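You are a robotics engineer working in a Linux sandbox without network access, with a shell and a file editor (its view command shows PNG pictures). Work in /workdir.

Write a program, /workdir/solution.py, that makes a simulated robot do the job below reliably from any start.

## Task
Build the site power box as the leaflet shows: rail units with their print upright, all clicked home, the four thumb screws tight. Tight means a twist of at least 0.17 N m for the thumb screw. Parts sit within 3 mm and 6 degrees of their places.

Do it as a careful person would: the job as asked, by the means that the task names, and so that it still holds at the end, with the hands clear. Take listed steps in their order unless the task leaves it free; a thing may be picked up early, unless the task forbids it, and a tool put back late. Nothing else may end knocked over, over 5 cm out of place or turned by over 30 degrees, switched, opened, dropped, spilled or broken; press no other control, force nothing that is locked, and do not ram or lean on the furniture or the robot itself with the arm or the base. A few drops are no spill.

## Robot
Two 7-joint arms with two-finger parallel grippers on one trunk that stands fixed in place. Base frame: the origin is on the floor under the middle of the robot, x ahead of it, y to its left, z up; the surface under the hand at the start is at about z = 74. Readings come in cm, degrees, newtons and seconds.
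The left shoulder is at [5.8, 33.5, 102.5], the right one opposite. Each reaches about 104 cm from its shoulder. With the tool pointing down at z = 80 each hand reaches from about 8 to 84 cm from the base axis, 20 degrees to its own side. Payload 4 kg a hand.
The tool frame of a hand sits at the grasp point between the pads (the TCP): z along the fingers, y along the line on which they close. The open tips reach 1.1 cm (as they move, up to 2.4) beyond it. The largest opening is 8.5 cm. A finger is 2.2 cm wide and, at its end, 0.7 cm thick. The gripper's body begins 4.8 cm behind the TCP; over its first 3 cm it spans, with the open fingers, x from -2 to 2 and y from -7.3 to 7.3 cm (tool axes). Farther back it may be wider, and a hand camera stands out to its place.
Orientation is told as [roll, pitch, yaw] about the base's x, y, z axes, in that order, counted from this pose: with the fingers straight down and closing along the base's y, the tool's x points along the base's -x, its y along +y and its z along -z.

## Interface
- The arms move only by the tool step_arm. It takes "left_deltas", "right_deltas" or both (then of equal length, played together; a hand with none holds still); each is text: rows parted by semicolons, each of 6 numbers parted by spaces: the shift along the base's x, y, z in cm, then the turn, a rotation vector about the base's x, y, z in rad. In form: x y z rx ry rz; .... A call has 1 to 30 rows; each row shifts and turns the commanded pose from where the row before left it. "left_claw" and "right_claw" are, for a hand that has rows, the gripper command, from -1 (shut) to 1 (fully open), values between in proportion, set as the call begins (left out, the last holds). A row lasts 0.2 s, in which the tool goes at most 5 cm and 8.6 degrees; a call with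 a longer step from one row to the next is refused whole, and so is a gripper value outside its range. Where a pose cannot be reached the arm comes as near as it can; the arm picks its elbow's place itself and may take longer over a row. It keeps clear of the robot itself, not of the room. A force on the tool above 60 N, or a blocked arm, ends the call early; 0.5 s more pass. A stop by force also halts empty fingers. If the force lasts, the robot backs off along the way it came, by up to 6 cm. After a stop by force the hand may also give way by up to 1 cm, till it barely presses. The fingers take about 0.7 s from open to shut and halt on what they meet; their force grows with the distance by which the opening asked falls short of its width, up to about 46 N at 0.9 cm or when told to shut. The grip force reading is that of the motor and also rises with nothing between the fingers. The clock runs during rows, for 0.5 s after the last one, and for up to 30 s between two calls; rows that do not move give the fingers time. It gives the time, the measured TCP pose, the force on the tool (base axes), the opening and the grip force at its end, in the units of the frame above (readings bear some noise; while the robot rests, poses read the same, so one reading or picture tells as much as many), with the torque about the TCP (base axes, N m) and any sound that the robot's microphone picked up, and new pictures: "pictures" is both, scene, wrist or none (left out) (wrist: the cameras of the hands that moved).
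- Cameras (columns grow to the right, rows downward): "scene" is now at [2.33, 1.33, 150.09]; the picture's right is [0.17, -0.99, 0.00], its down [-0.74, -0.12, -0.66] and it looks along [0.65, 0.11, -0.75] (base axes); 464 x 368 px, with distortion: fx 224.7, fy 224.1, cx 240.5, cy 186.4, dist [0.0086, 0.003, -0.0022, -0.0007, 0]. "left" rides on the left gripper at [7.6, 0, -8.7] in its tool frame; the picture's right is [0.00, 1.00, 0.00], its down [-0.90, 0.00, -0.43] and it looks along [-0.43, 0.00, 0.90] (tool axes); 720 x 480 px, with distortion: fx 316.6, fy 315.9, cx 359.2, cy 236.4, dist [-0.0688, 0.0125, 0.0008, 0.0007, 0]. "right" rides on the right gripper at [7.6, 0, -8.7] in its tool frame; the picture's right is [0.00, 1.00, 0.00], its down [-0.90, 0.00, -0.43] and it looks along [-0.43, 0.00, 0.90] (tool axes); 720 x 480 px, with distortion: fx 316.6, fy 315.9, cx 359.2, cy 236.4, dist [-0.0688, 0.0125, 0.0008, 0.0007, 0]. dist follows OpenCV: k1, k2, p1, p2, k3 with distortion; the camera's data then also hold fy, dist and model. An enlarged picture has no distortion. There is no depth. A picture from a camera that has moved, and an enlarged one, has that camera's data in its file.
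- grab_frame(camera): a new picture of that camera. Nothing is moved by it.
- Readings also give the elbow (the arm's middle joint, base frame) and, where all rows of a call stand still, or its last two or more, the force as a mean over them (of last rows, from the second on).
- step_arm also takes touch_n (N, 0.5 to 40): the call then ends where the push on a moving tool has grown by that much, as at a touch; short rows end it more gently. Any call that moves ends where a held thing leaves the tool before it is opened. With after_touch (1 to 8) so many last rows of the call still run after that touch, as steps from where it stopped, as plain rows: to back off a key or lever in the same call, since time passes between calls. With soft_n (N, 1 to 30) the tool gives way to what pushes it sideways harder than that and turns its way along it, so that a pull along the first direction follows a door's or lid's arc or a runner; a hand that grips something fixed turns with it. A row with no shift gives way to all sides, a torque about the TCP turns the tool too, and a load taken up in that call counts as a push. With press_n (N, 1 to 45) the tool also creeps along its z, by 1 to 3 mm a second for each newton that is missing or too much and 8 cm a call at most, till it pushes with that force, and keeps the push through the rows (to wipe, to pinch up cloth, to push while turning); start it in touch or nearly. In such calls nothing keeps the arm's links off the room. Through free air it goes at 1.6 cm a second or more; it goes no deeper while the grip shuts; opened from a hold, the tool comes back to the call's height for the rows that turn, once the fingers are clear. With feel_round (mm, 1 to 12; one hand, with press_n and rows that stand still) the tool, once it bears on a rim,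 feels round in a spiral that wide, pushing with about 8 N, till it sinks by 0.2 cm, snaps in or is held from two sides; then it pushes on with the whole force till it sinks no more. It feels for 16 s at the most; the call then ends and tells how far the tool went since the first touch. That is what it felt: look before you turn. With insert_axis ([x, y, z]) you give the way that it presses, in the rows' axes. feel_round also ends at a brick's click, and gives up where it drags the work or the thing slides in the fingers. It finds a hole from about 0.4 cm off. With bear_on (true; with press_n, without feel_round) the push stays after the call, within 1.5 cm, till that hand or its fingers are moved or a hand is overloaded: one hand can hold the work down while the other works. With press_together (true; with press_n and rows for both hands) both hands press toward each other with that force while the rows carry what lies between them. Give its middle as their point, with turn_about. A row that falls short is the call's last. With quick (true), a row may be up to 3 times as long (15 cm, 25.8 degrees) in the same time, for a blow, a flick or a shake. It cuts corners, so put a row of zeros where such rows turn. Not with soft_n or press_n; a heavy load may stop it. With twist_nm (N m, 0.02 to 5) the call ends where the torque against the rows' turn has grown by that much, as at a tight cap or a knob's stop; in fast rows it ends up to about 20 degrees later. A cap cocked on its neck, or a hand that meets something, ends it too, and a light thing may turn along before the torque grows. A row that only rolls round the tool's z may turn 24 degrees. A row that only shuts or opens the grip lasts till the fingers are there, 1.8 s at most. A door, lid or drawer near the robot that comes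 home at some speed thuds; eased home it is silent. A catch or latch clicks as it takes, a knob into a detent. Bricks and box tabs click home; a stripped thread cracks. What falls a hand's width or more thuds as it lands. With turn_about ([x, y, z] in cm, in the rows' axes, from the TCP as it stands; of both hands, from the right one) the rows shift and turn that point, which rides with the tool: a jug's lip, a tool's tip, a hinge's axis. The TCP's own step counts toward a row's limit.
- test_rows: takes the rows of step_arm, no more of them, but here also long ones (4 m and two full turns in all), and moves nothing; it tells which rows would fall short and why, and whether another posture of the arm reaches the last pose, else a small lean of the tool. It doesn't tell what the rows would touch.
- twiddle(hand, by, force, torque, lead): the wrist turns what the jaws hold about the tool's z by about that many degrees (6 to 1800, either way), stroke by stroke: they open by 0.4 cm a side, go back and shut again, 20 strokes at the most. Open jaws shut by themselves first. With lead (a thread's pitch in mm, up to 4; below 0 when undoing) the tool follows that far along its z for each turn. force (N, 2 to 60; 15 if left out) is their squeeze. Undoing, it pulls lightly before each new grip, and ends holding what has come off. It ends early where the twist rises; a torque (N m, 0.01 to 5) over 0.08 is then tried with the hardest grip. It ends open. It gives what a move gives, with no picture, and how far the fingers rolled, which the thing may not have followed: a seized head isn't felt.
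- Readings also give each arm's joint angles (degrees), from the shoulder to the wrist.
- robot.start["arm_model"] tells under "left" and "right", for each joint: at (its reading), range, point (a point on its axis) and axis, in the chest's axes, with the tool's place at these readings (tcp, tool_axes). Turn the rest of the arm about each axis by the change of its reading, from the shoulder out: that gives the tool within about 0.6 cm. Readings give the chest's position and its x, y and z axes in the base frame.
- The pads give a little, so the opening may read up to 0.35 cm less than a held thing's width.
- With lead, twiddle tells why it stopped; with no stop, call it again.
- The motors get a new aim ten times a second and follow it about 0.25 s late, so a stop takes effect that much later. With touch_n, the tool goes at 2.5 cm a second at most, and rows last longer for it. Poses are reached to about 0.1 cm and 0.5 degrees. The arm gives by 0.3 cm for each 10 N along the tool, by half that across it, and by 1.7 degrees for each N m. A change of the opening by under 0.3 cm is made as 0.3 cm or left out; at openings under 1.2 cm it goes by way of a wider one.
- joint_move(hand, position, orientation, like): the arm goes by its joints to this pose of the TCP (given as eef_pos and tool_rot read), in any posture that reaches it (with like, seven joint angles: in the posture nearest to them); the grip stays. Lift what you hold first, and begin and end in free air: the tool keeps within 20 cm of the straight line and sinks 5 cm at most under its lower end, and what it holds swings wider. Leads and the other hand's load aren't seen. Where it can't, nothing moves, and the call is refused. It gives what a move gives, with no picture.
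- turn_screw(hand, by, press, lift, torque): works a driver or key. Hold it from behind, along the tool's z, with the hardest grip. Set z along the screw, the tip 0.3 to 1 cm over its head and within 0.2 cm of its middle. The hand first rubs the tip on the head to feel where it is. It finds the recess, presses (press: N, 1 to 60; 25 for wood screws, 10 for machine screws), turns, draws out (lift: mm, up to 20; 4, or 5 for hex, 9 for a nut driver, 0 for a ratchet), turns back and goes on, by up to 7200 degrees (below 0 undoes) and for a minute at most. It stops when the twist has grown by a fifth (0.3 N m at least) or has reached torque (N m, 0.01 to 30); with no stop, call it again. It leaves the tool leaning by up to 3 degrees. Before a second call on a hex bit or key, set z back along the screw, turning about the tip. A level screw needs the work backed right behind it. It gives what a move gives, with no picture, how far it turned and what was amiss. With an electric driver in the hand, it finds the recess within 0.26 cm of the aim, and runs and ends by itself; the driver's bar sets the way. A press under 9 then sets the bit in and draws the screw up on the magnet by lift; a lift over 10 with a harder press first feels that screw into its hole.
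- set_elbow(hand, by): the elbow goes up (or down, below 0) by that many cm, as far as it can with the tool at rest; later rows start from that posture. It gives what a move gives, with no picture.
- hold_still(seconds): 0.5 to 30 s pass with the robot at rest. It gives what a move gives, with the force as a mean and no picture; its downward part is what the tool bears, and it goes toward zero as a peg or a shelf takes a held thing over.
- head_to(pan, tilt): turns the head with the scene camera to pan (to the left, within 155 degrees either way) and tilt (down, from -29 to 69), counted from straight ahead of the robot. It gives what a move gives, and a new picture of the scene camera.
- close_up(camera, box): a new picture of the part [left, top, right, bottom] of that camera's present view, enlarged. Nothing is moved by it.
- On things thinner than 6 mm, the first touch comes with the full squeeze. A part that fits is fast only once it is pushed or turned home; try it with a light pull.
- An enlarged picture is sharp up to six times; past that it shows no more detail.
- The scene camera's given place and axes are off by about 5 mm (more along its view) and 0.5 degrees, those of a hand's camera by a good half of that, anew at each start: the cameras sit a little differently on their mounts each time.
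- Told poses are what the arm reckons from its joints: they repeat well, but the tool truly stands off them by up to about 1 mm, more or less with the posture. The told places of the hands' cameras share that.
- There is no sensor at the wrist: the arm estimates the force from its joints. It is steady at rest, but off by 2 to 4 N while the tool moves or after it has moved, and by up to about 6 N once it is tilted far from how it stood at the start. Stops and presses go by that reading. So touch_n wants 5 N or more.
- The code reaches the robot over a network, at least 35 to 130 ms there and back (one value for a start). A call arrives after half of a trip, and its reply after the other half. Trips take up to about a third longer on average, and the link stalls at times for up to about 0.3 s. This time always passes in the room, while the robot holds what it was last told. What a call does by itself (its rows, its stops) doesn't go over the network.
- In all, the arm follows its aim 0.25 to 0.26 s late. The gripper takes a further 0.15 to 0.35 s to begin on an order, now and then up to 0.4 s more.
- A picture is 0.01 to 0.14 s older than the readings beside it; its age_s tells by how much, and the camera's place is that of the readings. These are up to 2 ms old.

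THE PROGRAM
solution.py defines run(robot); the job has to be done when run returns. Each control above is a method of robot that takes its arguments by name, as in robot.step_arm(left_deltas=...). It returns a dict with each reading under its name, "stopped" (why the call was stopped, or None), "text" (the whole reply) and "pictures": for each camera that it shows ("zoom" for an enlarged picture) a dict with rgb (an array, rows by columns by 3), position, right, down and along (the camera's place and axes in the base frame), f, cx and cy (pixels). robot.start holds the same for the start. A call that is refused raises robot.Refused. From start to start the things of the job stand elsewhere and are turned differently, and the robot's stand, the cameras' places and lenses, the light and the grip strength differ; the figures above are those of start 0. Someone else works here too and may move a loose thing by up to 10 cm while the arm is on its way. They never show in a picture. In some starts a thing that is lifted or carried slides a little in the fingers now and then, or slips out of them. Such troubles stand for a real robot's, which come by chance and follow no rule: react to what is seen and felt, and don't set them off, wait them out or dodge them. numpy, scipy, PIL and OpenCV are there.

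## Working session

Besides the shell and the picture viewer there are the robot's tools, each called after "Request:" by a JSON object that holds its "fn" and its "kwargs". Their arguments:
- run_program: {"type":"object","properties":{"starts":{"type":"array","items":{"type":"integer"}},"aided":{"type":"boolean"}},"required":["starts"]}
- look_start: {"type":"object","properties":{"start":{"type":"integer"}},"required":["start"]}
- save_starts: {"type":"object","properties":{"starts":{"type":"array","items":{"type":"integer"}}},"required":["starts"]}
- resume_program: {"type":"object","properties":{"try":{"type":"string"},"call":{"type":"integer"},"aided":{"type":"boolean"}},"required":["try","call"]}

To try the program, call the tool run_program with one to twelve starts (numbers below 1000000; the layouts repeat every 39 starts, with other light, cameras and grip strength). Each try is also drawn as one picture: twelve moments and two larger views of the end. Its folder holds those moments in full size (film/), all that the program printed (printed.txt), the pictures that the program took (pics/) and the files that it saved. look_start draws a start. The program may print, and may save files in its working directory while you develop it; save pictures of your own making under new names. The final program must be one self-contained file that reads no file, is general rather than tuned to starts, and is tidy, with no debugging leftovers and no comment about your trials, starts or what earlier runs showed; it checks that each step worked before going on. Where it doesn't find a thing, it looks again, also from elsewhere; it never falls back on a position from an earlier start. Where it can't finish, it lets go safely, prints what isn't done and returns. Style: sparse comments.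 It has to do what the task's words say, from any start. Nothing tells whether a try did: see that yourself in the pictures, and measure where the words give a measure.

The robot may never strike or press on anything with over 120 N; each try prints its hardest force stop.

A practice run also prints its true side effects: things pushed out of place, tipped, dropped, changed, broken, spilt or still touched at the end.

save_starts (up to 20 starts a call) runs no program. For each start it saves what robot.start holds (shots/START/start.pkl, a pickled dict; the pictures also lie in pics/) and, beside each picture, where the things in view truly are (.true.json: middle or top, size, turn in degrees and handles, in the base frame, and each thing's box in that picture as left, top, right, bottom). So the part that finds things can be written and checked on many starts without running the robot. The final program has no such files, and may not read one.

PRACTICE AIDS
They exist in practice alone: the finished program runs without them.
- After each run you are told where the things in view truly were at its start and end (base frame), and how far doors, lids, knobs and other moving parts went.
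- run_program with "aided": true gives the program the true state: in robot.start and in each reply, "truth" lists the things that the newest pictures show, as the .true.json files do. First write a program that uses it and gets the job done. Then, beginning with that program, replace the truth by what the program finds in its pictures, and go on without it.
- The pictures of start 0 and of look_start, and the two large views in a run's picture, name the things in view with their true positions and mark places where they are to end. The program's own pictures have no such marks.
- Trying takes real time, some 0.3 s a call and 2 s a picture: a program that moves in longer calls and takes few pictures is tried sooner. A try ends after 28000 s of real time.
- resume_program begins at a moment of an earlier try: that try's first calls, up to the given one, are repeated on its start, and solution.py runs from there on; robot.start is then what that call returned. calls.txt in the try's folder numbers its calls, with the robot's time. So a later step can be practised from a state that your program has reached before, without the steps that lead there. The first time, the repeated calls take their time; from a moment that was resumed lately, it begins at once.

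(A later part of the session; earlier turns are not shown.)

```bash
cd /workdir && grep -h "EXP\|READY\|Traceback\|Error" runs/048_start*/log.txt | cut -c1-330 | head -120
```

```text
READY 117
EXP planned z 82.09
EXP seen z 82.11
EXP dx 0.45 dy 0.00: z 0.24 0.19 0.18 at 0.43 0.16  T -0.31 -0.32 ['', '', '', '']
EXP dx -0.45 dy 0.00: z 0.42 0.40 0.40 at -0.46 0.15  T -0.35 -0.66 ['heard: pop', '', '', '']
EXP dx 0.60 dy 0.00: z 0.19 0.10 0.08 at 0.52 0.13  T -0.15 0.50 ['', '', '', '']
EXP dx -0.60 dy 0.00: z 0.28 0.20 0.00 at -0.59 0.15  T -0.03 -0.36 ['', 'heard: snap']
EXP push 1 at -0.48
EXP push -1 at -1.69
EXP push 1 at -0.47
READY 149
EXP planned z 82.09
EXP seen z 82.12
EXP dx 0.45 dy 0.00: z 0.18 0.16 0.17 at 0.43 0.09  T 0.13 0.04 ['', '', '', '']
EXP dx -0.45 dy 0.00: z 0.39 0.10 0.34 at -0.35 -0.09  T 0.14 -0.12 ['heard: pop', 'heard: snap', 'heard: pop', 'heard: snap']
EXP dx 0.60 dy 0.00: z -0.20 -0.29 -0.29 at 0.63 0.08  T -0.14 -0.09 ['', '', '', '']
EXP dx -0.60 dy 0.00: z 0.03 -0.29 -0.30 at -0.46 0.04  T -0.41 -0.20 ['', 'heard: pop', '', '']
EXP dx 0.00 dy 0.35: z 0.16 -0.32 0.00 at 0.02 0.41  T 0.03 0.19 ['', 'heard: snap']
EXP push 1 at 0.49
EXP push -1 at -0.65
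EXP push 1 at 0.27
READY 103
EXP planned z 82.09
EXP seen z 82.22
EXP dx 0.45 dy 0.00: z 0.43 0.26 0.25 at 0.42 0.09  T 0.09 0.25 ['', '', '', '']
EXP dx -0.45 dy 0.00: z -0.00 -0.32 0.00 at -0.29 0.05  T -0.20 0.13 ['', 'heard: snap']
EXP push 1 at -0.16
EXP push -1 at -0.30
EXP push 1 at -0.15
READY 132
EXP planned z 82.09
EXP seen z 82.02
EXP dx 0.45 dy 0.00: z 0.21 -0.19 0.00 at 0.38 0.07  T -0.24 -0.18 ['', 'heard: snap']
EXP push 1 at 0.41
EXP push -1 at 0.28
EXP push 1 at 0.42
```

```bash
cd /workdir && cat my/e11.py && cat src/60_job.py
```

```text
def sounds(r): return " ".join(l for l in r["text"].splitlines() if "heard" in l)
def prepare(robot):
    job = Job(robot); S = job.scene
    job.survey()
    for k in (2, 10, 11, 14): job.fit_part(STEPS[k][0], pose(STEPS[k][1]))
    return job
def run(robot):
    def f():
        job = prepare(robot); S = job.scene
        pickle.dump(snapshot(job), open("s%03d.pkl" % NCALL[0], "wb")); log("READY", NCALL[0])
        move = job.approach(WINDOW, pose(STEPS[19][1])); arm = move.arm
        job.take(move); log("EXP planned z %.2f" % (move.goal @ move.grasp.tool)[2, 3])
        tool = job.hover(move); log("EXP seen z %.2f" % tool[2, 3]); along, across = move.goal[:3, 0], move.goal[:3, 1]
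        for dx, dy in [(.45, 0), (-.45, 0), (.6, 0), (-.6, 0), (0, .35), (0, -.35), (.3, 0), (-.3, 0), (.15, 0), (-.15, 0), (0, 0)]:
            spot = pose(dx * along + dy * across) @ tool
            arm.line(raised(arm.aim, 1)); arm.line(raised(spot, 2.5)); t0 = arm.reading("ft_torque")
            r = arm.line(raised(spot, -1.5), 2.0, touch_n=10); s = [sounds(r)]; z1 = arm.tool[2, 3] - tool[2, 3]; t1 = arm.reading("ft_torque") - t0
            r = arm.line(raised(arm.aim, -5), 1.0, touch_n=40); s.append(sounds(r)); z2 = arm.tool[2, 3] - tool[2, 3]; t2 = arm.reading("ft_torque") - t0
            off = arm.tool[:3, 3] - tool[:3, 3]; rest = arm.aim
            latched = " ".join(s).count("snap") > " ".join(s).count("pop")
            if not latched:
                r = arm.run(glide(rest, raised(rest, -1.5), 0.3) + [raised(rest, -1.5), rest]); s.append(sounds(r)); z3 = arm.tool[2, 3] - tool[2, 3]
                latched = " ".join(s).count("snap") > " ".join(s).count("pop")
            else: z3 = 0
            if not latched: r = arm.line(raised(rest, 1.5), 0.5); s.append(sounds(r))
            log("EXP dx %.2f dy %.2f: z %.2f %.2f %.2f at %.2f %.2f  T %.2f %.2f" % (dx, dy, z1, z2, z3, off @ along, off @ across, t1 @ across, t2 @ across), s)
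            if latched: break
        for k in (1, -1, 1):
            arm.line(pose(k * 1.2 * along) @ arm.aim, 0.15, touch_n=6); log("EXP push %d at %.2f" % (k, (arm.tool[:3, 3] - tool[:3, 3]) @ along))
        job.release(arm)
        p = job.overlook(S.case.centre, 30); cv2.imwrite('end_raw.jpg', p.rgb[..., ::-1])
        for arm in job.arms: job.park(arm)
    guarded(f)


# ---------------------------------------------------------------- the job

AHEAD, AT_HAND = (150, 10, 570, 290), (70, 10, 650, 397)
WIDE_VIEWS = [(-19, 16), (-19, 45), (7, 45), (7, 16)]
CLOSE_VIEWS = [(-22, 11), (-22, 32), (-22, 53), (0, 53), (0, 32), (0, 11), (20, 11), (20, 32), (20, 53)]
ROUND_VIEWS = [(40, range(90, 271, 30), (0, 25, 45)), (33, (100, 115, 130), (45,)), (33, (230, 245, 260), (45,))]
CLICKING = RAIL_UNITS + OUTLETS + [WINDOW]
TIGHT = 0.22


class Job:
    def __init__(self, robot):
        readings = dict(robot.start)
        self.arms = [Arm(robot, name, readings) for name in HANDS]
        self.scene = Scene(table_middle(robot.start["pictures"]["scene"]))
        self.active = self.arms[0]

    def park(self, arm):
        arm.travel(pose((36, 48 * arm.kinematics.side, 105), turn("z", 180) @ DOWN), self.scene.relief(), opening=WIDEST)

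    def use(self, arm):
        if self.active is not arm:
            self.park(self.active)
        self.active = arm

    # ------------------------------------------------------------ looking

    def overlook(self, point, far, arms=None, yaws=range(90, 271, 30), leans=(0, 25, 45)):
        """A picture of a point from far cm away, or None if there is no way there."""
        choices = []
        for arm in arms or self.arms:
            turns = pose(rotation=(turn("z", yaws)[:, None] @ turn("y", leans) @ DOWN).reshape(-1, 3, 3))
            cameras = turns @ arm.mount
            tools = pose(point - far * cameras[:, :3, :3] @ unit(np.array([0, -0.27, 1])) - cameras[:, :3, 3]) @ turns
            costs = arm.kinematics.strain(tools) + angle(arm.aim, tools) / 90 + 3 * (arm is not self.active)
            choices.append((costs.min(), arm, tools[costs.argmin()]))
        cost, arm, tool = min(choices, key=lambda choice: choice[0])
        if np.isfinite(cost):
            with suppress(Failed):
                self.use(arm)
                arm.travel(tool, self.scene.relief(), opening=WIDEST)
                return arm.picture(AHEAD)

    def sweep(self, arm, views, far):
        """Pictures of the arm's half of the table, one by one."""
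        for x, y in views:
            place = np.r_[self.scene.table + (x, y * arm.kinematics.side), TABLE_Z]
            picture = self.overlook(place, far, [arm], [180], [25]) or self.overlook(place, far - 3, [arm])
            if picture:
                yield picture

    def survey(self):
        scene, pictures = self.scene, []
        for arm in self.arms:
            arm.line(raised(arm.aim, max(0, 105 - arm.aim[2, 3])), opening=WIDEST)
        for arm in self.arms[::-1]:
            own = list(self.sweep(arm, WIDE_VIEWS, 48))
            own += filter(None, [self.overlook(np.r_[scene.table - (9, 0), TABLE_Z], 36, [arm], [yaw]) for yaw in (115, 245)])
            arm.camera.balance(own)
            pictures += own
        scene.align(pictures)
        scene.search(pictures, LARGE, single=True)
        calibrate(pictures, scene.known, [])
        scene.find_leaflet(pictures)
        scene.search(pictures)
        calibrate(pictures, [t for t in scene.known if t.kind not in (LEAFLET, WINDOW, SCREW, BUSBAR)], [])
        if scene.lost:
            self.recover([place for picture in pictures for place in scene.strangers(picture)])

    def rescan(self, place, wanted=()):
        """Looks at a place from above and, if one of the wanted things is missing or may have fallen, from two sides."""
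        scene, pictures, focus, unsure = self.scene, [], place, wanted
        for far, yaws, leans in ROUND_VIEWS:
            if unsure and len(pictures) == 1:
                focus = scene.trace(unsure[0], pictures, place) if unsure[0].pose is None else unsure[0].centre
            if (unsure or not pictures) and (picture := self.overlook(np.r_[focus[:2], TABLE_Z + 2], far, None, yaws, leans)):
                pictures.append(picture)
                scene.recheck(pictures)
                scene.search(pictures, levels=[SURE])
                unsure = [thing for thing in wanted if thing.kind.holds and (thing.pose is None or thing.former is None)]
        if pictures:
            for thing in unsure:
                scene.hunt(thing, pictures, focus)
            scene.confirm(pictures[0], place)
            scene.search(pictures, levels=[CONVINCING] * 2)

    def recover(self, suspects=()):
        """Looks for lost things: where they were and at unexplained places, then all over the table and in the case."""
        scene, tried = self.scene, []
        for _ in range(3):
            for thing in scene.lost:
                if thing.pose is None and thing.last is not None:
                    place, thing.last = thing.last, None
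                    self.rescan(place, [thing])
        for place in suspects:
            if scene.lost and all(np.linalg.norm(place - other) > 8 for other in tried):
                tried.append(place)
                self.rescan(place)
        for arm in sorted(self.arms, key=lambda arm: arm is not self.active):
            views = self.sweep(arm, CLOSE_VIEWS, 36)
            while scene.lost and (picture := next(views, None)):
                scene.recheck([picture])
                scene.search([picture])
                tried += scene.strangers(picture)
        for place in [t.centre for t in scene.known if t is scene.case] + tried[:6]:
            if scene.lost:
                self.rescan(place, scene.lost)
        for thing in scene.lost:
            thing.last = None

    def find(self, kind):
        """The loose things of a kind; those astray come before the others."""
        scene = self.scene
        if any(t.last is not None for t in scene.lost) or not {kind, CASE} <= {t.kind for t in scene.known}:
            self.recover()
        for wanted in (CASE, kind):
            if not any(t.kind is wanted for t in scene.known):
                raise Failed(f"the {wanted.name} is not to be seen")
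        things = [t for t in scene.known if t.kind is kind]
        return [t for t in things if t.astray] or things

    def look(self, arm, focus, slides=SLIDES[:1]):
        """Checks the surroundings of a point from where the hand is; returns the places near it that are unexplained."""
        scene, picture = self.scene, arm.picture(AT_HAND, shadow=1.0)
        carried = self.check_hold(arm, picture, slides) if arm.held else []
        scene.confirm(picture, focus, carried)
        return [place for place in scene.strangers(picture, carried) if np.linalg.norm((place - focus)[:2]) < 10]

    def check_hold(self, arm, picture, slides):
        """Measures how the thing lies in the fingers."""
        thing, others, pads = arm.held, self.scene.parts(), backed(arm.tool, 1 - fingertip(arm.gap))
        if arm.emptied:
            raise Failed(f"the {thing.kind.name} slipped")
        thing.pose = arm.tool @ arm.hold
        if refit(thing, [picture], others, IN_HAND, SLID, pads, slides) < BELIED * thing.kind.plainness:
            refit(thing, [picture], others, IN_HAND, SLID, pads, SLIDES)
        thing.merit = judge(thing, [picture], others)  #D
        thing.oriented = thing.oriented or upright(thing.pose) and orient(thing, [picture], others)
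        arm.hold = inv(arm.tool) @ thing.pose
        return thing.parts

    def approach(self, kind, seat):
        """Plans a move and checks it from close by until it holds."""
        scene, move, seen, examined = self.scene, None, None, False
        for attempt in range(7):
            things = self.find(kind)
            move = next_move(scene, self.arms, [move.thing] if move and move.thing in things else things, seat, move)
            arm, thing, view, before = move.arm, move.thing, move.viewpoint, move.thing.pose
            if seen is thing and arm is self.active and (attempt > 3 or distance(arm.aim, view) < 8 and angle(arm.aim, view) < 35):
                return move
            with move.shunned_on_failure():
                self.use(arm)
                arm.travel(view, self.scene.relief(), glide(view, move.tool), WIDEST)
            odd = self.look(arm, thing.centre)
            seen = thing if all(t.last is None for t in scene.lost) else None
            if seen and not examined and (odd or move.anchor is not None and not thing.oriented):
                self.rescan(odd[0] if odd else thing.centre)
                seen, examined = None, True
            elif seen and attempt > 1 and distance(before, thing.pose) < 0.3 and angle(before, thing.pose) < 4:
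                return move
        raise Failed(f"the {kind.name} could not be made out")

    # ------------------------------------------------------------ handling

    def take(self, move):
        arm, thing, grasp, tool = move.arm, move.thing, move.grasp, move.tool
        way = [pose(2.5 * along_pads(tool)) @ tool] * bool(along_pads(tool)[2] < 1) + [tool]
        arm.travel(way[0], self.scene.relief(), way, grasp.opening)
        if not all(arm.lower(at, 12, 0.3) for at in way):
            raise Failed(f"the fingers met something at the {thing.kind.name}")
        arm.grip(0.0)
        if thing.kind is SCREW and SCREW_HEAD < arm.gap < grasp.width:
            grasp = grasp._replace(width=round(arm.gap, 1))
        if not -grasp.slack < arm.gap - grasp.width < 0.25:
            arm.grip(grasp.opening)
            arm.line(raised(way[0], 2))
            self.scene.lose(thing, gone=True)
            raise Failed(f"the fingers did not close on the {thing.kind.name}")
        arm.held, arm.hold, arm.grasp, arm.clicked = thing, inv(grasp.tool), grasp, False
        self.scene.things.remove(thing)

    def lift_out(self, arm):
        """Raises a thing that may turn in the fingers clear of all that is under it, and sees how it hangs."""
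        height = max(self.scene.relief().lacking(arm.aim, arm.bulk, 3), 0) + 1
        arm.free(glide(arm.aim, arm.within_reach(raised(arm.aim, height)), 1.0))
        self.look(arm, arm.tool[:3, 3], SLIDES)

    def hand_over(self, giver):
        """Passes a busbar that is held edgeways to the other hand, which can stand it up."""
        taker = next(arm for arm in self.arms if arm is not giver)
        place, grasp = meeting(self.scene, giver, taker)
        self.hover(Move(0, giver.held, giver, giver.grasp, place))
        tool = giver.tool @ giver.hold @ grasp.tool
        try:
            taker.travel(backed(tool, 6), self.scene.relief(), [tool], grasp.opening)
            if taker.lower(tool, 12, 0.3):
                taker.grip(0.0)
            if abs(taker.gap - grasp.width) > 0.3:
                taker.grip(grasp.opening)
                taker.line(backed(tool, 6))
                raise Failed("the busbar could not be handed over")
        except Failed:
            self.park(taker)
            raise
        taker.held, taker.hold, taker.grasp = giver.held, inv(grasp.tool), grasp
        giver.held, self.active = None, taker
        giver.grip(giver.grasp.opening)
        giver.line(backed(giver.aim, 8))
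        self.park(giver)

    def drag(self, move):
        arm, thing, tool = move.arm, move.thing, move.tool
        shift = move.goal @ inv(thing.pose)
        arm.travel(tool, self.scene.relief(), [shift @ tool], 0.0)
        arm.lower(raised(tool, -0.6), 7, 0)
        if abs(arm.tool[2, 3] - tool[2, 3]) < 0.4:
            pressing = raised(arm.aim, -0.25)
            arm.run([pressing] + glide(pressing, shift @ pressing, 0.6))
            thing.pose = move.goal
        arm.line(raised(arm.aim, 2.5), 0.6)
        thing.handled += 1
        thing.toppled += thing.upended
        self.scene.lose(thing, gone=thing.upended)

    def release(self, arm):
        thing = arm.held
        thing.pose = arm.tool @ arm.hold
        arm.grip(arm.grasp.opening)
        arm.held, out = None, along_pads(arm.aim)
        arm.line(pose(2.5 * out / max(out[2], 0.5)) @ arm.aim, 1.25)
        return thing

    def leave(self, thing, astray=False):
        """Enters a thing that the hand has let go of among those that lie about."""
        self.scene.things.append(thing)
        thing.astray, thing.trust, thing.handled = astray, 1, thing.handled + 1
        if astray or thing.kind.at_rest(thing.pose):
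            thing.put(thing.pose)
        else:
            self.scene.lose(thing, gone=True)

    def hover(self, move, slides=SLIDES[:1]):
        """Lifts the held thing, brings it straight over its place and returns the tool's pose at that place."""
        arm, scene = move.arm, self.scene
        arm.free(glide(arm.aim, raised(arm.aim, 1.5), 0.75))
        for _ in range(3):
            arm.travel(move.goal @ inv(arm.hold), scene.relief())
            self.look(arm, move.goal[:3, 3], slides)
            if move.anchor is not None and move.anchor.pose is None:
                raise Failed("the case has moved")
            tool = move.goal @ inv(arm.hold)
            above = raised(tool, arm.aim[2, 3] - tool[2, 3])
            if distance(above, arm.aim) < 1 and angle(above, arm.aim) < 6:
                break
        planned = move.goal @ arm.grasp.tool
        slid = distance(tool, planned) > 0.5 or angle(tool, planned) > 5
        if slid and not has_room(tool[None], arm.grasp.width, arm.grasp.opening, scene.relief(), 0.4)[0]:
            raise Failed(f"the {move.thing.kind.name} has slid in the fingers")
        arm.free(glide(arm.aim, above))
        return tool

    def set_down(self, move):
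        arm = move.arm
        tool = self.hover(move)
        arm.lower(raised(tool, -0.15), 10, 0.8)
        if arm.emptied:
            raise Failed(f"the {move.thing.kind.name} slipped")
        if distance(arm.tool, tool) > 1.25:
            self.scene.block(move.goal)
            raise Failed(f"the {move.thing.kind.name} could not be set down")
        self.leave(self.release(arm))

    def gauge(self, arm, tool):
        """Touches the cover beside the hole with the screw's tip; returns the tool's pose at the hole, corrected by what was felt."""
        case, relief = self.scene.case.pose, self.scene.relief()
        inward = -np.sign(apply(inv(case), (tool @ arm.hold)[:3, 3]))
        spots = pose(np.array([(1.1, 0, 0), (0.8, 0.8, 0), (0, 1.1, 0)]) * inward @ case[:3, :3].T) @ raised(tool, SCREW_SINK)
        spot = spots[np.argmin(relief.lacking(spots, np.vstack(hand_points(SCREW_HEAD, SCREW_HEAD)[:2]), 1))]
        arm.free(glide(arm.aim, raised(spot, arm.aim[2, 3] - spot[2, 3])))
        arm.lower(raised(spot, 0.9), 10, 0.3)
        arm.lower(raised(spot, -1.0), 10, 0, 0.15)
        error = arm.tool[2, 3] - spot[2, 3]
        log("  gauge %.2f" % error)  #D
        if arm.emptied or abs(error) > 0.85:
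            raise Failed("the thumb screw has slid in the fingers")
        return raised(tool, error)

    def feel_in(self, arm, tool, radius):
        """Lowers the held thing at its place, then at spots around that, until it sinks in."""
        kind = arm.held.kind
        allowed, depth, step, stretch = 0.7 if kind in RAIL_UNITS + OUTLETS else 0.32, 1.5, 2.0, 1
        if kind is SCREW:
            tool, allowed, depth, step, stretch = self.gauge(arm, tool), 0.18, 0.7, 0.15, 2
        across = unit(tool[:3, 1] * (1, 1, 0))
        ring = turn("z", [0, 180, 60, 240, 120, 300])[:, :2, 0] @ [stretch * np.cross(across, Z), across]
        for aside in [0 * X, *(radius * ring)]:
            spot = pose(aside) @ tool
            if aside.any() or kind is SCREW:
                arm.free([raised(arm.aim, 0.6), raised(spot, arm.aim[2, 3] + 0.6 - spot[2, 3])])
            sunk = arm.lower(raised(spot, -depth), 10, depth + allowed, step)
            log("  proud %.2f" % (arm.tool[2, 3] - tool[2, 3]))  #D
            if arm.emptied:
                raise Failed(f"the {kind.name} slipped")
            if sunk:
                return arm.tool[2, 3] - tool[2, 3] > -0.6 * depth
        return False

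    def press_home(self, arm):
        """Presses the held part down; one that should click and does not is pressed harder and tried with a light pull."""
        kind = arm.held.kind
        if kind not in (SCREW, COVER):
            arm.line(raised(arm.aim, -5), 1.0, touch_n=40)
        if kind not in CLICKING or arm.clicked:
            return True
        rest = arm.aim
        arm.run(glide(rest, raised(rest, -1.5), 0.3) + [raised(rest, -1.5), rest])
        if arm.clicked or arm.line(raised(rest, 1), 0.25, touch_n=7)["stopped"]:
            arm.line(rest)
            return True
        return False

    def seat(self, move):
        arm, thing, kind = move.arm, move.thing, move.thing.kind
        twins = move.goal @ kind.same
        home = kind in CLICKING and np.any((distance(twins, thing.pose) < 0.5) & (angle(twins, thing.pose) < 5)) and self.press_home(arm)
        for radius, slides, along in ((0.15, SLIDES[:1], 0), (0.3, SLIDES, 0.3), (0.2, SLIDES, -0.3)):
            # The window's ends do not show in the hand, so it is also tried further along.
            trial = move._replace(place=move.place @ pose(along * X * (kind is WINDOW)))
            home = home or self.feel_in(arm, self.hover(trial, slides), radius) and self.press_home(arm)
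        if not home:
            raise Failed(f"the {kind.name} does not go into its place")
        self.release(arm)

    def run_down(self, arm, stroke):
        """Turns a screw with the full grip: first past the length of its thread, then until two slow twists in a row meet the torque."""
        step, met = angle(stroke[0], stroke[1]), 0
        for turned in np.arange(0, 2 * SCREW_TURN, step * (len(stroke) - 1)):
            arm.grip(0.0)
            if abs(arm.gap - SCREW_HEAD) > 0.4:
                raise Failed("the fingers did not close on the thumb screw")
            slow = round(22 / step) if turned > SCREW_TURN + 90 else 0
            met = met + 1 if slow and "torque" in (arm.line(stroke[slow], 1.7, twist_nm=TIGHT)["stopped"] or "") else 0
            if met == 2:
                return
            arm.free(glide(arm.aim, stroke[slow]) * met + stroke[slow + 1:])
            arm.grip(SCREW_HEAD + 1)
            arm.free(stroke[-2::-1])
        raise Failed("a thumb screw does not tighten")

    def tighten(self, screw, seat):
        scene = self.scene
        arm, stroke = best_stroke(scene, sorted(self.arms, key=lambda arm: arm is not self.active), screw, seat)
        log("NOTE stroke", arm.name, len(stroke), tilt(stroke[0]).round())  #D
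        self.use(arm)
        arm.travel(arm.within_reach(standoff(scene.case.pose @ stroke[0])), scene.relief(), scene.case.pose @ stroke, WIDEST)
        self.look(arm, screw.centre)
        if not self.standing([screw], seat):
            raise Failed("a thumb screw does not stand in its hole")
        stroke = list(scene.case.pose @ stroke)
        arm.travel(stroke[0], scene.relief(), stroke, SCREW_HEAD + 1)
        try:
            if not arm.lower(stroke[0], 12, 0.3):
                raise Failed("the fingers met something at the thumb screw")
            self.run_down(arm, stroke)
        finally:
            arm.grip(SCREW_HEAD + 1)
            arm.line(raised(arm.aim, 3))
        scene.things.remove(screw)

    def standing(self, screws, seat):
        """The screw that stands in a seat, if any."""
        case = self.scene.case.pose
        return next((s for s in screws if case is not None and s.pose is not None and upright(s.pose) and distance(s.pose, case @ seat) < 0.9), None)

    def let_go(self):
        """Frees the hand: sets down what it holds, also if that has turned in the fingers, or notes where it fell."""
        arm, scene = self.active, self.scene
        for attempt in range(4):
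            if arm.emptied:
                thing, arm.held = arm.held, None
                if arm.gap > 0.4:
                    arm.lower(raised(arm.aim, TABLE_Z - arm.aim[2, 3]), 10, 0)
                    arm.grip(min(arm.gap + 1, WIDEST))
                thing.pose = pose(np.clip(arm.trail[:3, 3] - arm.tool[:3, 3], -4, 4)) @ arm.tool @ arm.hold
                scene.things.append(thing)
                scene.lose(thing, gone=True)
                thing.shunned = []
                arm.line(arm.within_reach(raised(arm.aim, 7)))
            with suppress(Exception):
                if arm.held and attempt < 3:
                    self.set_down(Planner(scene, self.arms, arm.held, None, leeway=0.1).stow(arm))
                elif arm.held:
                    arm.lower(raised(arm.aim, TABLE_Z - arm.aim[2, 3]), 10, 0)
                    self.leave(self.release(arm))

    def advance(self, kind, seat):
        """One move toward fitting a part; tells whether it is fitted."""
        things = self.find(kind)
        if kind is SCREW and (screw := self.standing(things, seat)):
            self.tighten(screw, seat)
            return True
        move = self.approach(kind, raised(seat, SCREW_TRAVEL * (kind is SCREW)))
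        if not move.grasp.width:
            self.drag(move)
            return False
        with move.shunned_on_failure():
            self.take(move)
            if move.place is None:
                self.lift_out(move.arm)
                if kind is BUSBAR and move.grasp.width - move.grasp.slack > 2:
                    self.hand_over(move.arm)
                self.let_go()
                move.thing.shunned += [(move.arm, move.grasp.family)] * (move.thing.pose is None)
            elif move.anchor is None:
                self.set_down(move)
            else:
                self.seat(move)
        if move.anchor is not None and kind is SCREW:
            move.thing.pose = move.goal
            self.leave(move.thing, astray=True)
        return move.anchor is not None and kind is not SCREW

    def fit_part(self, kind, seat):
        """Works on a part until it is fitted; after every second mishap it takes a fresh look at the part and the case."""
        scene, troubles = self.scene, []
        for _ in range(18):
            try:
                if self.advance(kind, seat):
                    return scene.case.seated.append((kind, seat))
            except Exception as failure:
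                log("FAILED", failure, "" if isinstance(failure, Failed) else traceback.format_exc())  #D
                troubles.append(str(failure))
                self.let_go()
                if troubles.count(troubles[-1]) > 4:
                    break
                if len(troubles) % 2 == 0 and not scene.lost:
                    for place in [t.centre for t in scene.known if t.kind in (kind, CASE)]:
                        self.rescan(place)
        raise Failed(troubles[-1] if troubles else f"the {kind.name} could not be brought to its place")

    def undone(self):
        return [f"{kind.name} not {'tight' if kind is SCREW else 'fitted'}" for kind, _ in STEPS[len(self.scene.case.seated):]]


def run(robot):
    job = Job(robot)
    try:
        job.survey()
        for kind, place in STEPS:
            job.fit_part(kind, pose(place))
    except Exception as failure:
        print(f"Stopped: {failure}.")
    for arm in job.arms:
        with suppress(Failed):
            job.park(arm)
    print("Not done: " + ", ".join(job.undone()) if job.undone() else "The power box is built.")
```

```bash
cd /workdir && cat src/40_arm.py
```

```text
# ---------------------------------------------------------------- arms

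class Kinematics:
    UPPER, FORE = 42.08, 31.43
    SWIVELS = np.arange(-45.0, 61.0, 15.0)

    def __init__(self, start, hand):
        model = start["arm_model"][hand]
        points = np.array(model["point"]) + start["chest position"]
        self.side = 1 if hand == "left" else -1
        self.signs = np.array([-self.side, 1, self.side, 1, self.side, 1, self.side])
        self.shoulder = np.r_[points[0, :2], points[1, 2]]
        self.hand = np.linalg.norm(np.subtract(model["tcp"], model["point"][5]))
        self.limits = np.array(model["range"])
        self.flange = np.eye(3)
        self.flange = self.chain(model["at"])[0][:3, :3].T @ np.array(model["tool_axes"]).T

    def chain(self, joints):
        """Tool pose, and each joint's axis and place."""
        frame, place, axes, places = np.eye(3), self.shoulder, [], []
        for k, length in enumerate((0, 0, self.UPPER, 0, self.FORE, 0, self.hand)):
            axes.append(self.signs[k] * frame[:, 1 if k % 2 else 2])
            places.append(place)
            frame = frame @ turn("y" if k % 2 else "z", self.signs[k] * joints[k])
            place = place + length * frame[:, 2]
        return pose(place, frame @ self.flange), np.array(axes), np.array(places)

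    def margin(self, joints):
        return np.minimum(joints - self.limits[:, 0], self.limits[:, 1] - joints)

    def solve(self, tools):
        """The best elbow-up posture for each tool pose, and its strain (inf when out of reach)."""
        wrist = backed(tools, self.hand)[..., None, :3, 3]
        length = np.linalg.norm(wrist - self.shoulder, axis=-1, keepdims=True)
        out = (wrist - self.shoulder) / length
        along = (self.UPPER ** 2 - self.FORE ** 2 + length ** 2) / (2 * length)
        aside, swivel = unit(np.cross(Z, out)), np.radians(self.SWIVELS)[:, None]
        bend = np.cos(swivel) * np.cross(out, aside) + self.side * np.sin(swivel) * aside
        elbow = along * out + np.sqrt(np.maximum(self.UPPER ** 2 - along ** 2, 0)) * bend

        def polar(v):
            return np.degrees(np.arctan2(v[..., 1], v[..., 0])), np.degrees(np.arccos(np.clip(unit(v)[..., 2], -1, 1)))

        j1, j2 = polar(elbow)
        behind = np.sum(elbow[..., :2] * out[..., :2], -1) < 0
        j1, j2 = np.where(behind, j1 - 180 * np.sign(j1), j1), np.where(behind, -j2, j2)
        frame = turn("z", j1) @ turn("y", j2)
        j3, j4 = polar(np.einsum("...ji,...j->...i", frame, length * out - elbow))
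        rest = np.swapaxes(frame @ turn("z", j3) @ turn("y", j4), -1, -2) @ tools[..., None, :3, :3] @ self.flange.T
        j5, j6 = polar(rest[..., 2])
        j7 = np.degrees(np.arctan2(rest[..., 2, 1], -rest[..., 2, 0]))
        joints = np.stack([j1, j2, j3, j4, j5, j6, j7], -1) * self.signs
        margin = self.margin(joints)[..., [0, 1, 2, 4, 5, 6]].min(-1)
        slack, outward = self.UPPER + self.FORE - length[..., 0], wrist[..., 1] * self.side
        strain = (((self.SWIVELS - 7) / 35) ** 2 + (np.maximum(30 - margin, 0) / 12) ** 2 + (np.maximum(30 - j6, 0) / 12) ** 2
                  + (np.maximum(np.abs(j5) - j6 - 20, 0) / 40) ** 2
                  + (np.maximum(5 - slack, 0) / 2) ** 2 + (np.maximum(j4 - 115, 0) / 12) ** 2 + (np.minimum(outward + 8, 0) / 12) ** 2)
        in_the_way = (wrist[..., 0] < 24) & (outward < 45) | (wrist[..., 0] < 12) | (outward < -27)
        strain[(margin < 6) | (slack < 0.8) | (j4 > 136) | (j6 < 10) | in_the_way] = np.inf
        best = strain.argmin(-1)[..., None]
        return np.take_along_axis(joints, best[..., None], -2)[..., 0, :], np.take_along_axis(strain, best, -1)[..., 0]

    def strain(self, tools):
        return self.solve(tools)[1]

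    def follow(self, joints, path):
        """The posture after following a path with the least joint motion, or None if a joint runs out."""
        joints = np.array(joints, float)
        for goal in path:
            for _ in range(3):
                tool, axes, places = self.chain(joints)
                jacobian = np.r_[np.cross(axes, tool[:3, 3] - places).T / 100, axes.T]
                error = np.r_[(goal[:3, 3] - tool[:3, 3]) / 100, rotvec(goal[:3, :3] @ tool[:3, :3].T)]
                joints += np.degrees(jacobian.T @ np.linalg.solve(jacobian @ jacobian.T + 1e-5 * np.eye(6), error))
            if self.margin(joints).min() < 2 or np.linalg.norm(error) > 0.005:
                return None
        return joints


def glide(a, b, step=4.8, extra_turns=0, pivot=0.0):
    """Poses from a to b. The point pivot cm behind the tool goes straight; the roll may go the long way round."""
    a, b = backed(a, pivot), backed(b, pivot)
    swing = rotvec(aligning(a[:3, 2], b[:3, 2]))
    roll = heading((spin(swing) @ a[:3, :3]).T @ b[:3, :3]) + 360 * extra_turns
    n = int(np.ceil(max(distance(a, b), np.hypot(np.degrees(np.linalg.norm(swing)), roll) * 4.8 / 8.3, 1e-3) / step))
    t = np.arange(1, n + 1)[:, None] / n
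    return list(backed(pose(a[:3, 3] + t * (b[:3, 3] - a[:3, 3]), spin(t * swing) @ a[:3, :3] @ turn("z", t[:, 0] * roll)), -pivot))


def arch(path, lacking):
    """The lowest arch over a path that gives each pose the height it lacks, in steps as long as a row allows."""
    path = np.array(path)
    heights = path[:, 2, 3] + np.maximum(lacking, 0)
    along = np.arange(len(path))
    points = np.r_[np.c_[along, heights], [[0, 0], [along[-1], 0]]]
    knots = np.sort([k for k in ConvexHull(points).vertices if k < len(path)])
    path[:, 2, 3] = np.interp(along, knots, heights[knots])
    dense = [path[0]] + [at for a, b in zip(path, path[1:]) for at in glide(a, b, 1.0)]
    kept = dense[:1]
    for at, following in zip(dense[1:], dense[2:]):
        if distance(kept[-1], following) > 4.9 or angle(kept[-1], following) > 8.4:
            kept.append(at)
    return kept + dense[-1:]


class Arm:
    def __init__(self, robot, name, readings):
        self.robot, self.name, self.readings = robot, name, readings
        self.kinematics, self.camera = Kinematics(robot.start, name), Camera()
        self.aim, self.trail, self.opening = self.tool, self.tool, WIDEST
        self.mount = inv(self.tool) @ camera_pose(robot.start["pictures"][name])
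        self.held = self.hold = self.grasp = None
        self.clicked = False

    def reading(self, key):
        return np.array(self.readings[f"{self.name}_{key}"], float)

    @property
    def tool(self):
        return pose(self.reading("eef_pos"), Rotation.from_euler("xyz", self.reading("tool_rot"), degrees=True).as_matrix() @ DOWN)

    @property
    def gap(self):
        return float(self.reading("finger_gap"))

    @property
    def emptied(self):
        return self.held is not None and self.gap < self.grasp.width - self.grasp.slack - 0.05

    @property
    def bulk(self):
        """Points all over the hand and what it holds."""
        points = box_points(sum(hand_boxes(min(self.gap, self.opening), max(self.gap, self.opening)), []), 2.5)
        return np.vstack([points, apply(self.hold, bulk_points(self.held.kind))]) if self.held else points

    def call(self, control, **arguments):
        try:
            reply = getattr(self.robot, control)(**arguments)
        except self.robot.Refused as refusal:
            raise Failed(f"{control} was refused: {refusal}") from refusal
        self.readings.update(reply)
        self.clicked |= any("heard" in line and "snap" in line for line in reply["text"].splitlines())
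        return reply

    def run(self, path, opening=None, **options):
        """Plays tool poses as rows and returns the last reply."""
        if opening is not None:
            self.opening = opening
            options[f"{self.name}_claw"] = float(np.clip(2 * opening / WIDEST - 1, -1, 1))
        for first in range(0, len(path), 30):
            steps = list(itertools.pairwise([self.aim] + path[first:first + 30]))
            rows = [np.r_[b[:3, 3] - a[:3, 3], rotvec(b[:3, :3] @ a[:3, :3].T)] for a, b in steps]
            text = ";".join(" ".join(f"{v:.5f}" for v in row) for row in rows)
            reply = self.call("step_arm", **{f"{self.name}_deltas": text}, **options)
            self.trail, self.aim = self.aim, steps[-1][1]
            if reply["stopped"]:
                way = np.array([at for a, b in steps for at in [a] + glide(a, b, 0.05)])
                self.aim = way[np.argmin(distance(way, self.tool) + angle(way, self.tool) / 10)]
                break
        return reply

    def line(self, goal, step=4.8, **options):
        return self.run(glide(self.aim, goal, step), **options)

    def grip(self, opening):
        return self.run([self.aim], opening=opening)

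    def swing(self, goal):
        joints = self.kinematics.solve(goal)[0]
        euler = Rotation.from_matrix(goal[:3, :3] @ DOWN).as_euler("xyz", degrees=True)
        self.call("joint_move", hand=self.name, position=goal[:3, 3].tolist(), orientation=euler.tolist(), like=joints.round(1).tolist())
        self.aim = goal

    def picture(self, box, shadow=0.25):
        reply = self.call("close_up", camera=self.name, box=list(box))
        return Picture(reply["pictures"]["zoom"], self.camera, self.tool, self.gap, shadow)

    def lower(self, goal, force, near, step=2.0):
        """Goes toward goal until the hand is near it or is stopped twice at one place."""
        stop = None
        while self.line(goal, step, touch_n=force)["stopped"] and not self.emptied and distance(self.tool, goal) > near:
            if stop is not None and distance(stop, self.tool) < 0.3:
                break
            stop = self.tool
        return distance(self.tool, goal) <= near and not self.emptied

    def over(self, line, relief):
        """The rows' poses for a line of poses, lifted where the relief is in the way."""
        path = arch(line, relief.lacking(np.array(line), self.bulk, 3))
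        return (glide(line[0], path[0], 3.0) if distance(line[0], path[0]) > 0.1 else []) + path[1:]

    def route(self, start, joints, goal, relief, then):
        """The shortest path over the relief to a pose above goal from which the arm can go on, best without folding the wrist over."""
        paths = [self.over([start] + glide(start, goal, 1.5, extra_turns, self.kinematics.hand), relief) for extra_turns in (0, 1, -1)]
        folding = None
        for path in sorted(paths, key=len):
            reached = self.kinematics.follow(joints, path + [goal, *then])
            if reached is not None and self.comfortable(reached):
                if reached[5] > 0:
                    return path
                folding = folding or path
        return folding

    def within_reach(self, *tools):
        """The first of the poses that can be reached, drawn toward the shoulder as far as need be."""
        inward = unit((self.kinematics.shoulder - tools[0][:3, 3]) * (1, 1, 0))
        tools = np.concatenate([pose(np.outer([0, 1.5, 3, 4.5], inward)) @ tool for tool in tools])
        return tools[np.argmax(np.isfinite(self.kinematics.strain(tools)))]

    def comfortable(self, joints):
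        elbow_up = self.kinematics.chain(joints)[2][3, 2] > self.kinematics.shoulder[2] + 2
        mirrored = joints[1] < -30 or joints[5] < -45
        return self.kinematics.margin(joints).min() > 4 and elbow_up and abs(joints[2]) < 125 and (self.held is not None or not mirrored)

    def travel(self, goal, relief, then=(), opening=None):
        """Goes to goal, or as far above it as the relief asks."""
        self.opening = self.opening if opening is None else opening
        for remedy in (None, self.detour, self.unwind):
            if remedy:
                remedy(goal, relief, then)
            path = self.route(self.aim, self.reading("joint angles"), goal, relief, then)
            if path is not None:
                self.free(path + path[-1:], opening)
                self.aim = self.tool
                if distance(self.aim, path[-1]) < 1 and angle(self.aim, path[-1]) < 3:
                    return
        raise Failed(f"the {self.name} arm finds no way")

    def free(self, path, opening=None):
        """Plays a path on which nothing should be met or lost."""
        stopped = self.run(path, opening)["stopped"]
        if stopped or self.emptied:
            raise Failed(f"the {self.name} arm was interrupted: {stopped}")

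    def hubs(self, like, relief, height=101):
        """Easy poses that are turned much like the given one, the best first."""
        level = pose((0, 0, 0), aligning(like[:3, 2], -Z) @ like[:3, :3])
        turns = np.concatenate([yawed([0, -20, 20]) @ level, pose(rotation=like[None, :3, :3])])
        places = grid([42, 50, 58], self.kinematics.side * np.array([5, 20, 35, 50]), [height])
        hubs = (pose(places)[:, None] @ turns).reshape(-1, 4, 4)
        costs = self.kinematics.strain(hubs) + distance(hubs, like) / 20 + angle(hubs, like) / 40
        costs += relief.brink(hubs) / 4 if self.held else hubs[:, 0, 3] / 8
        return hubs[np.argsort(costs)[:np.isfinite(costs).sum()]]

    def springboards(self, goal, relief, then, height=101):
        """Hubs from which goal can be reached in their best posture, each with its path."""
        paths = ((hub, self.route(hub, self.kinematics.solve(hub)[0], goal, relief, then)) for hub in self.hubs(goal, relief, height)[:16])
        return list(itertools.islice(((hub, path) for hub, path in paths if path), 7))

    def detour(self, goal, relief, then):
        """Goes to a low hub from which goal can be reached, if there is one."""
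        for hub, onward in self.springboards(goal, relief, then, 88):
            if path := self.route(self.aim, self.reading("joint angles"), hub, relief, [*onward, goal, *then]):
                return self.free(path + path[-1:])

    def unwind(self, goal, relief, then):
        """Takes a fresh posture, high above the table, from which goal can be reached."""
        fresh = self.springboards(goal, relief, then)
        if not fresh:
            raise Failed(f"the {self.name} arm finds no way")
        inward = pose((42, self.kinematics.side * np.clip(self.aim[1, 3] * self.kinematics.side, 15, 50), 101), self.aim[:3, :3])
        joints = self.reading("joint angles")
        paths = (self.route(self.aim, joints, hub, relief, ()) for hub in [*self.hubs(self.aim, relief)[:6], inward])
        self.free(next(filter(None, paths), None) or glide(self.aim, raised(self.aim, max(0, 101 - self.aim[2, 3]))))
        for hub, _ in fresh:
            with suppress(Failed):
                return self.swing(hub)
```

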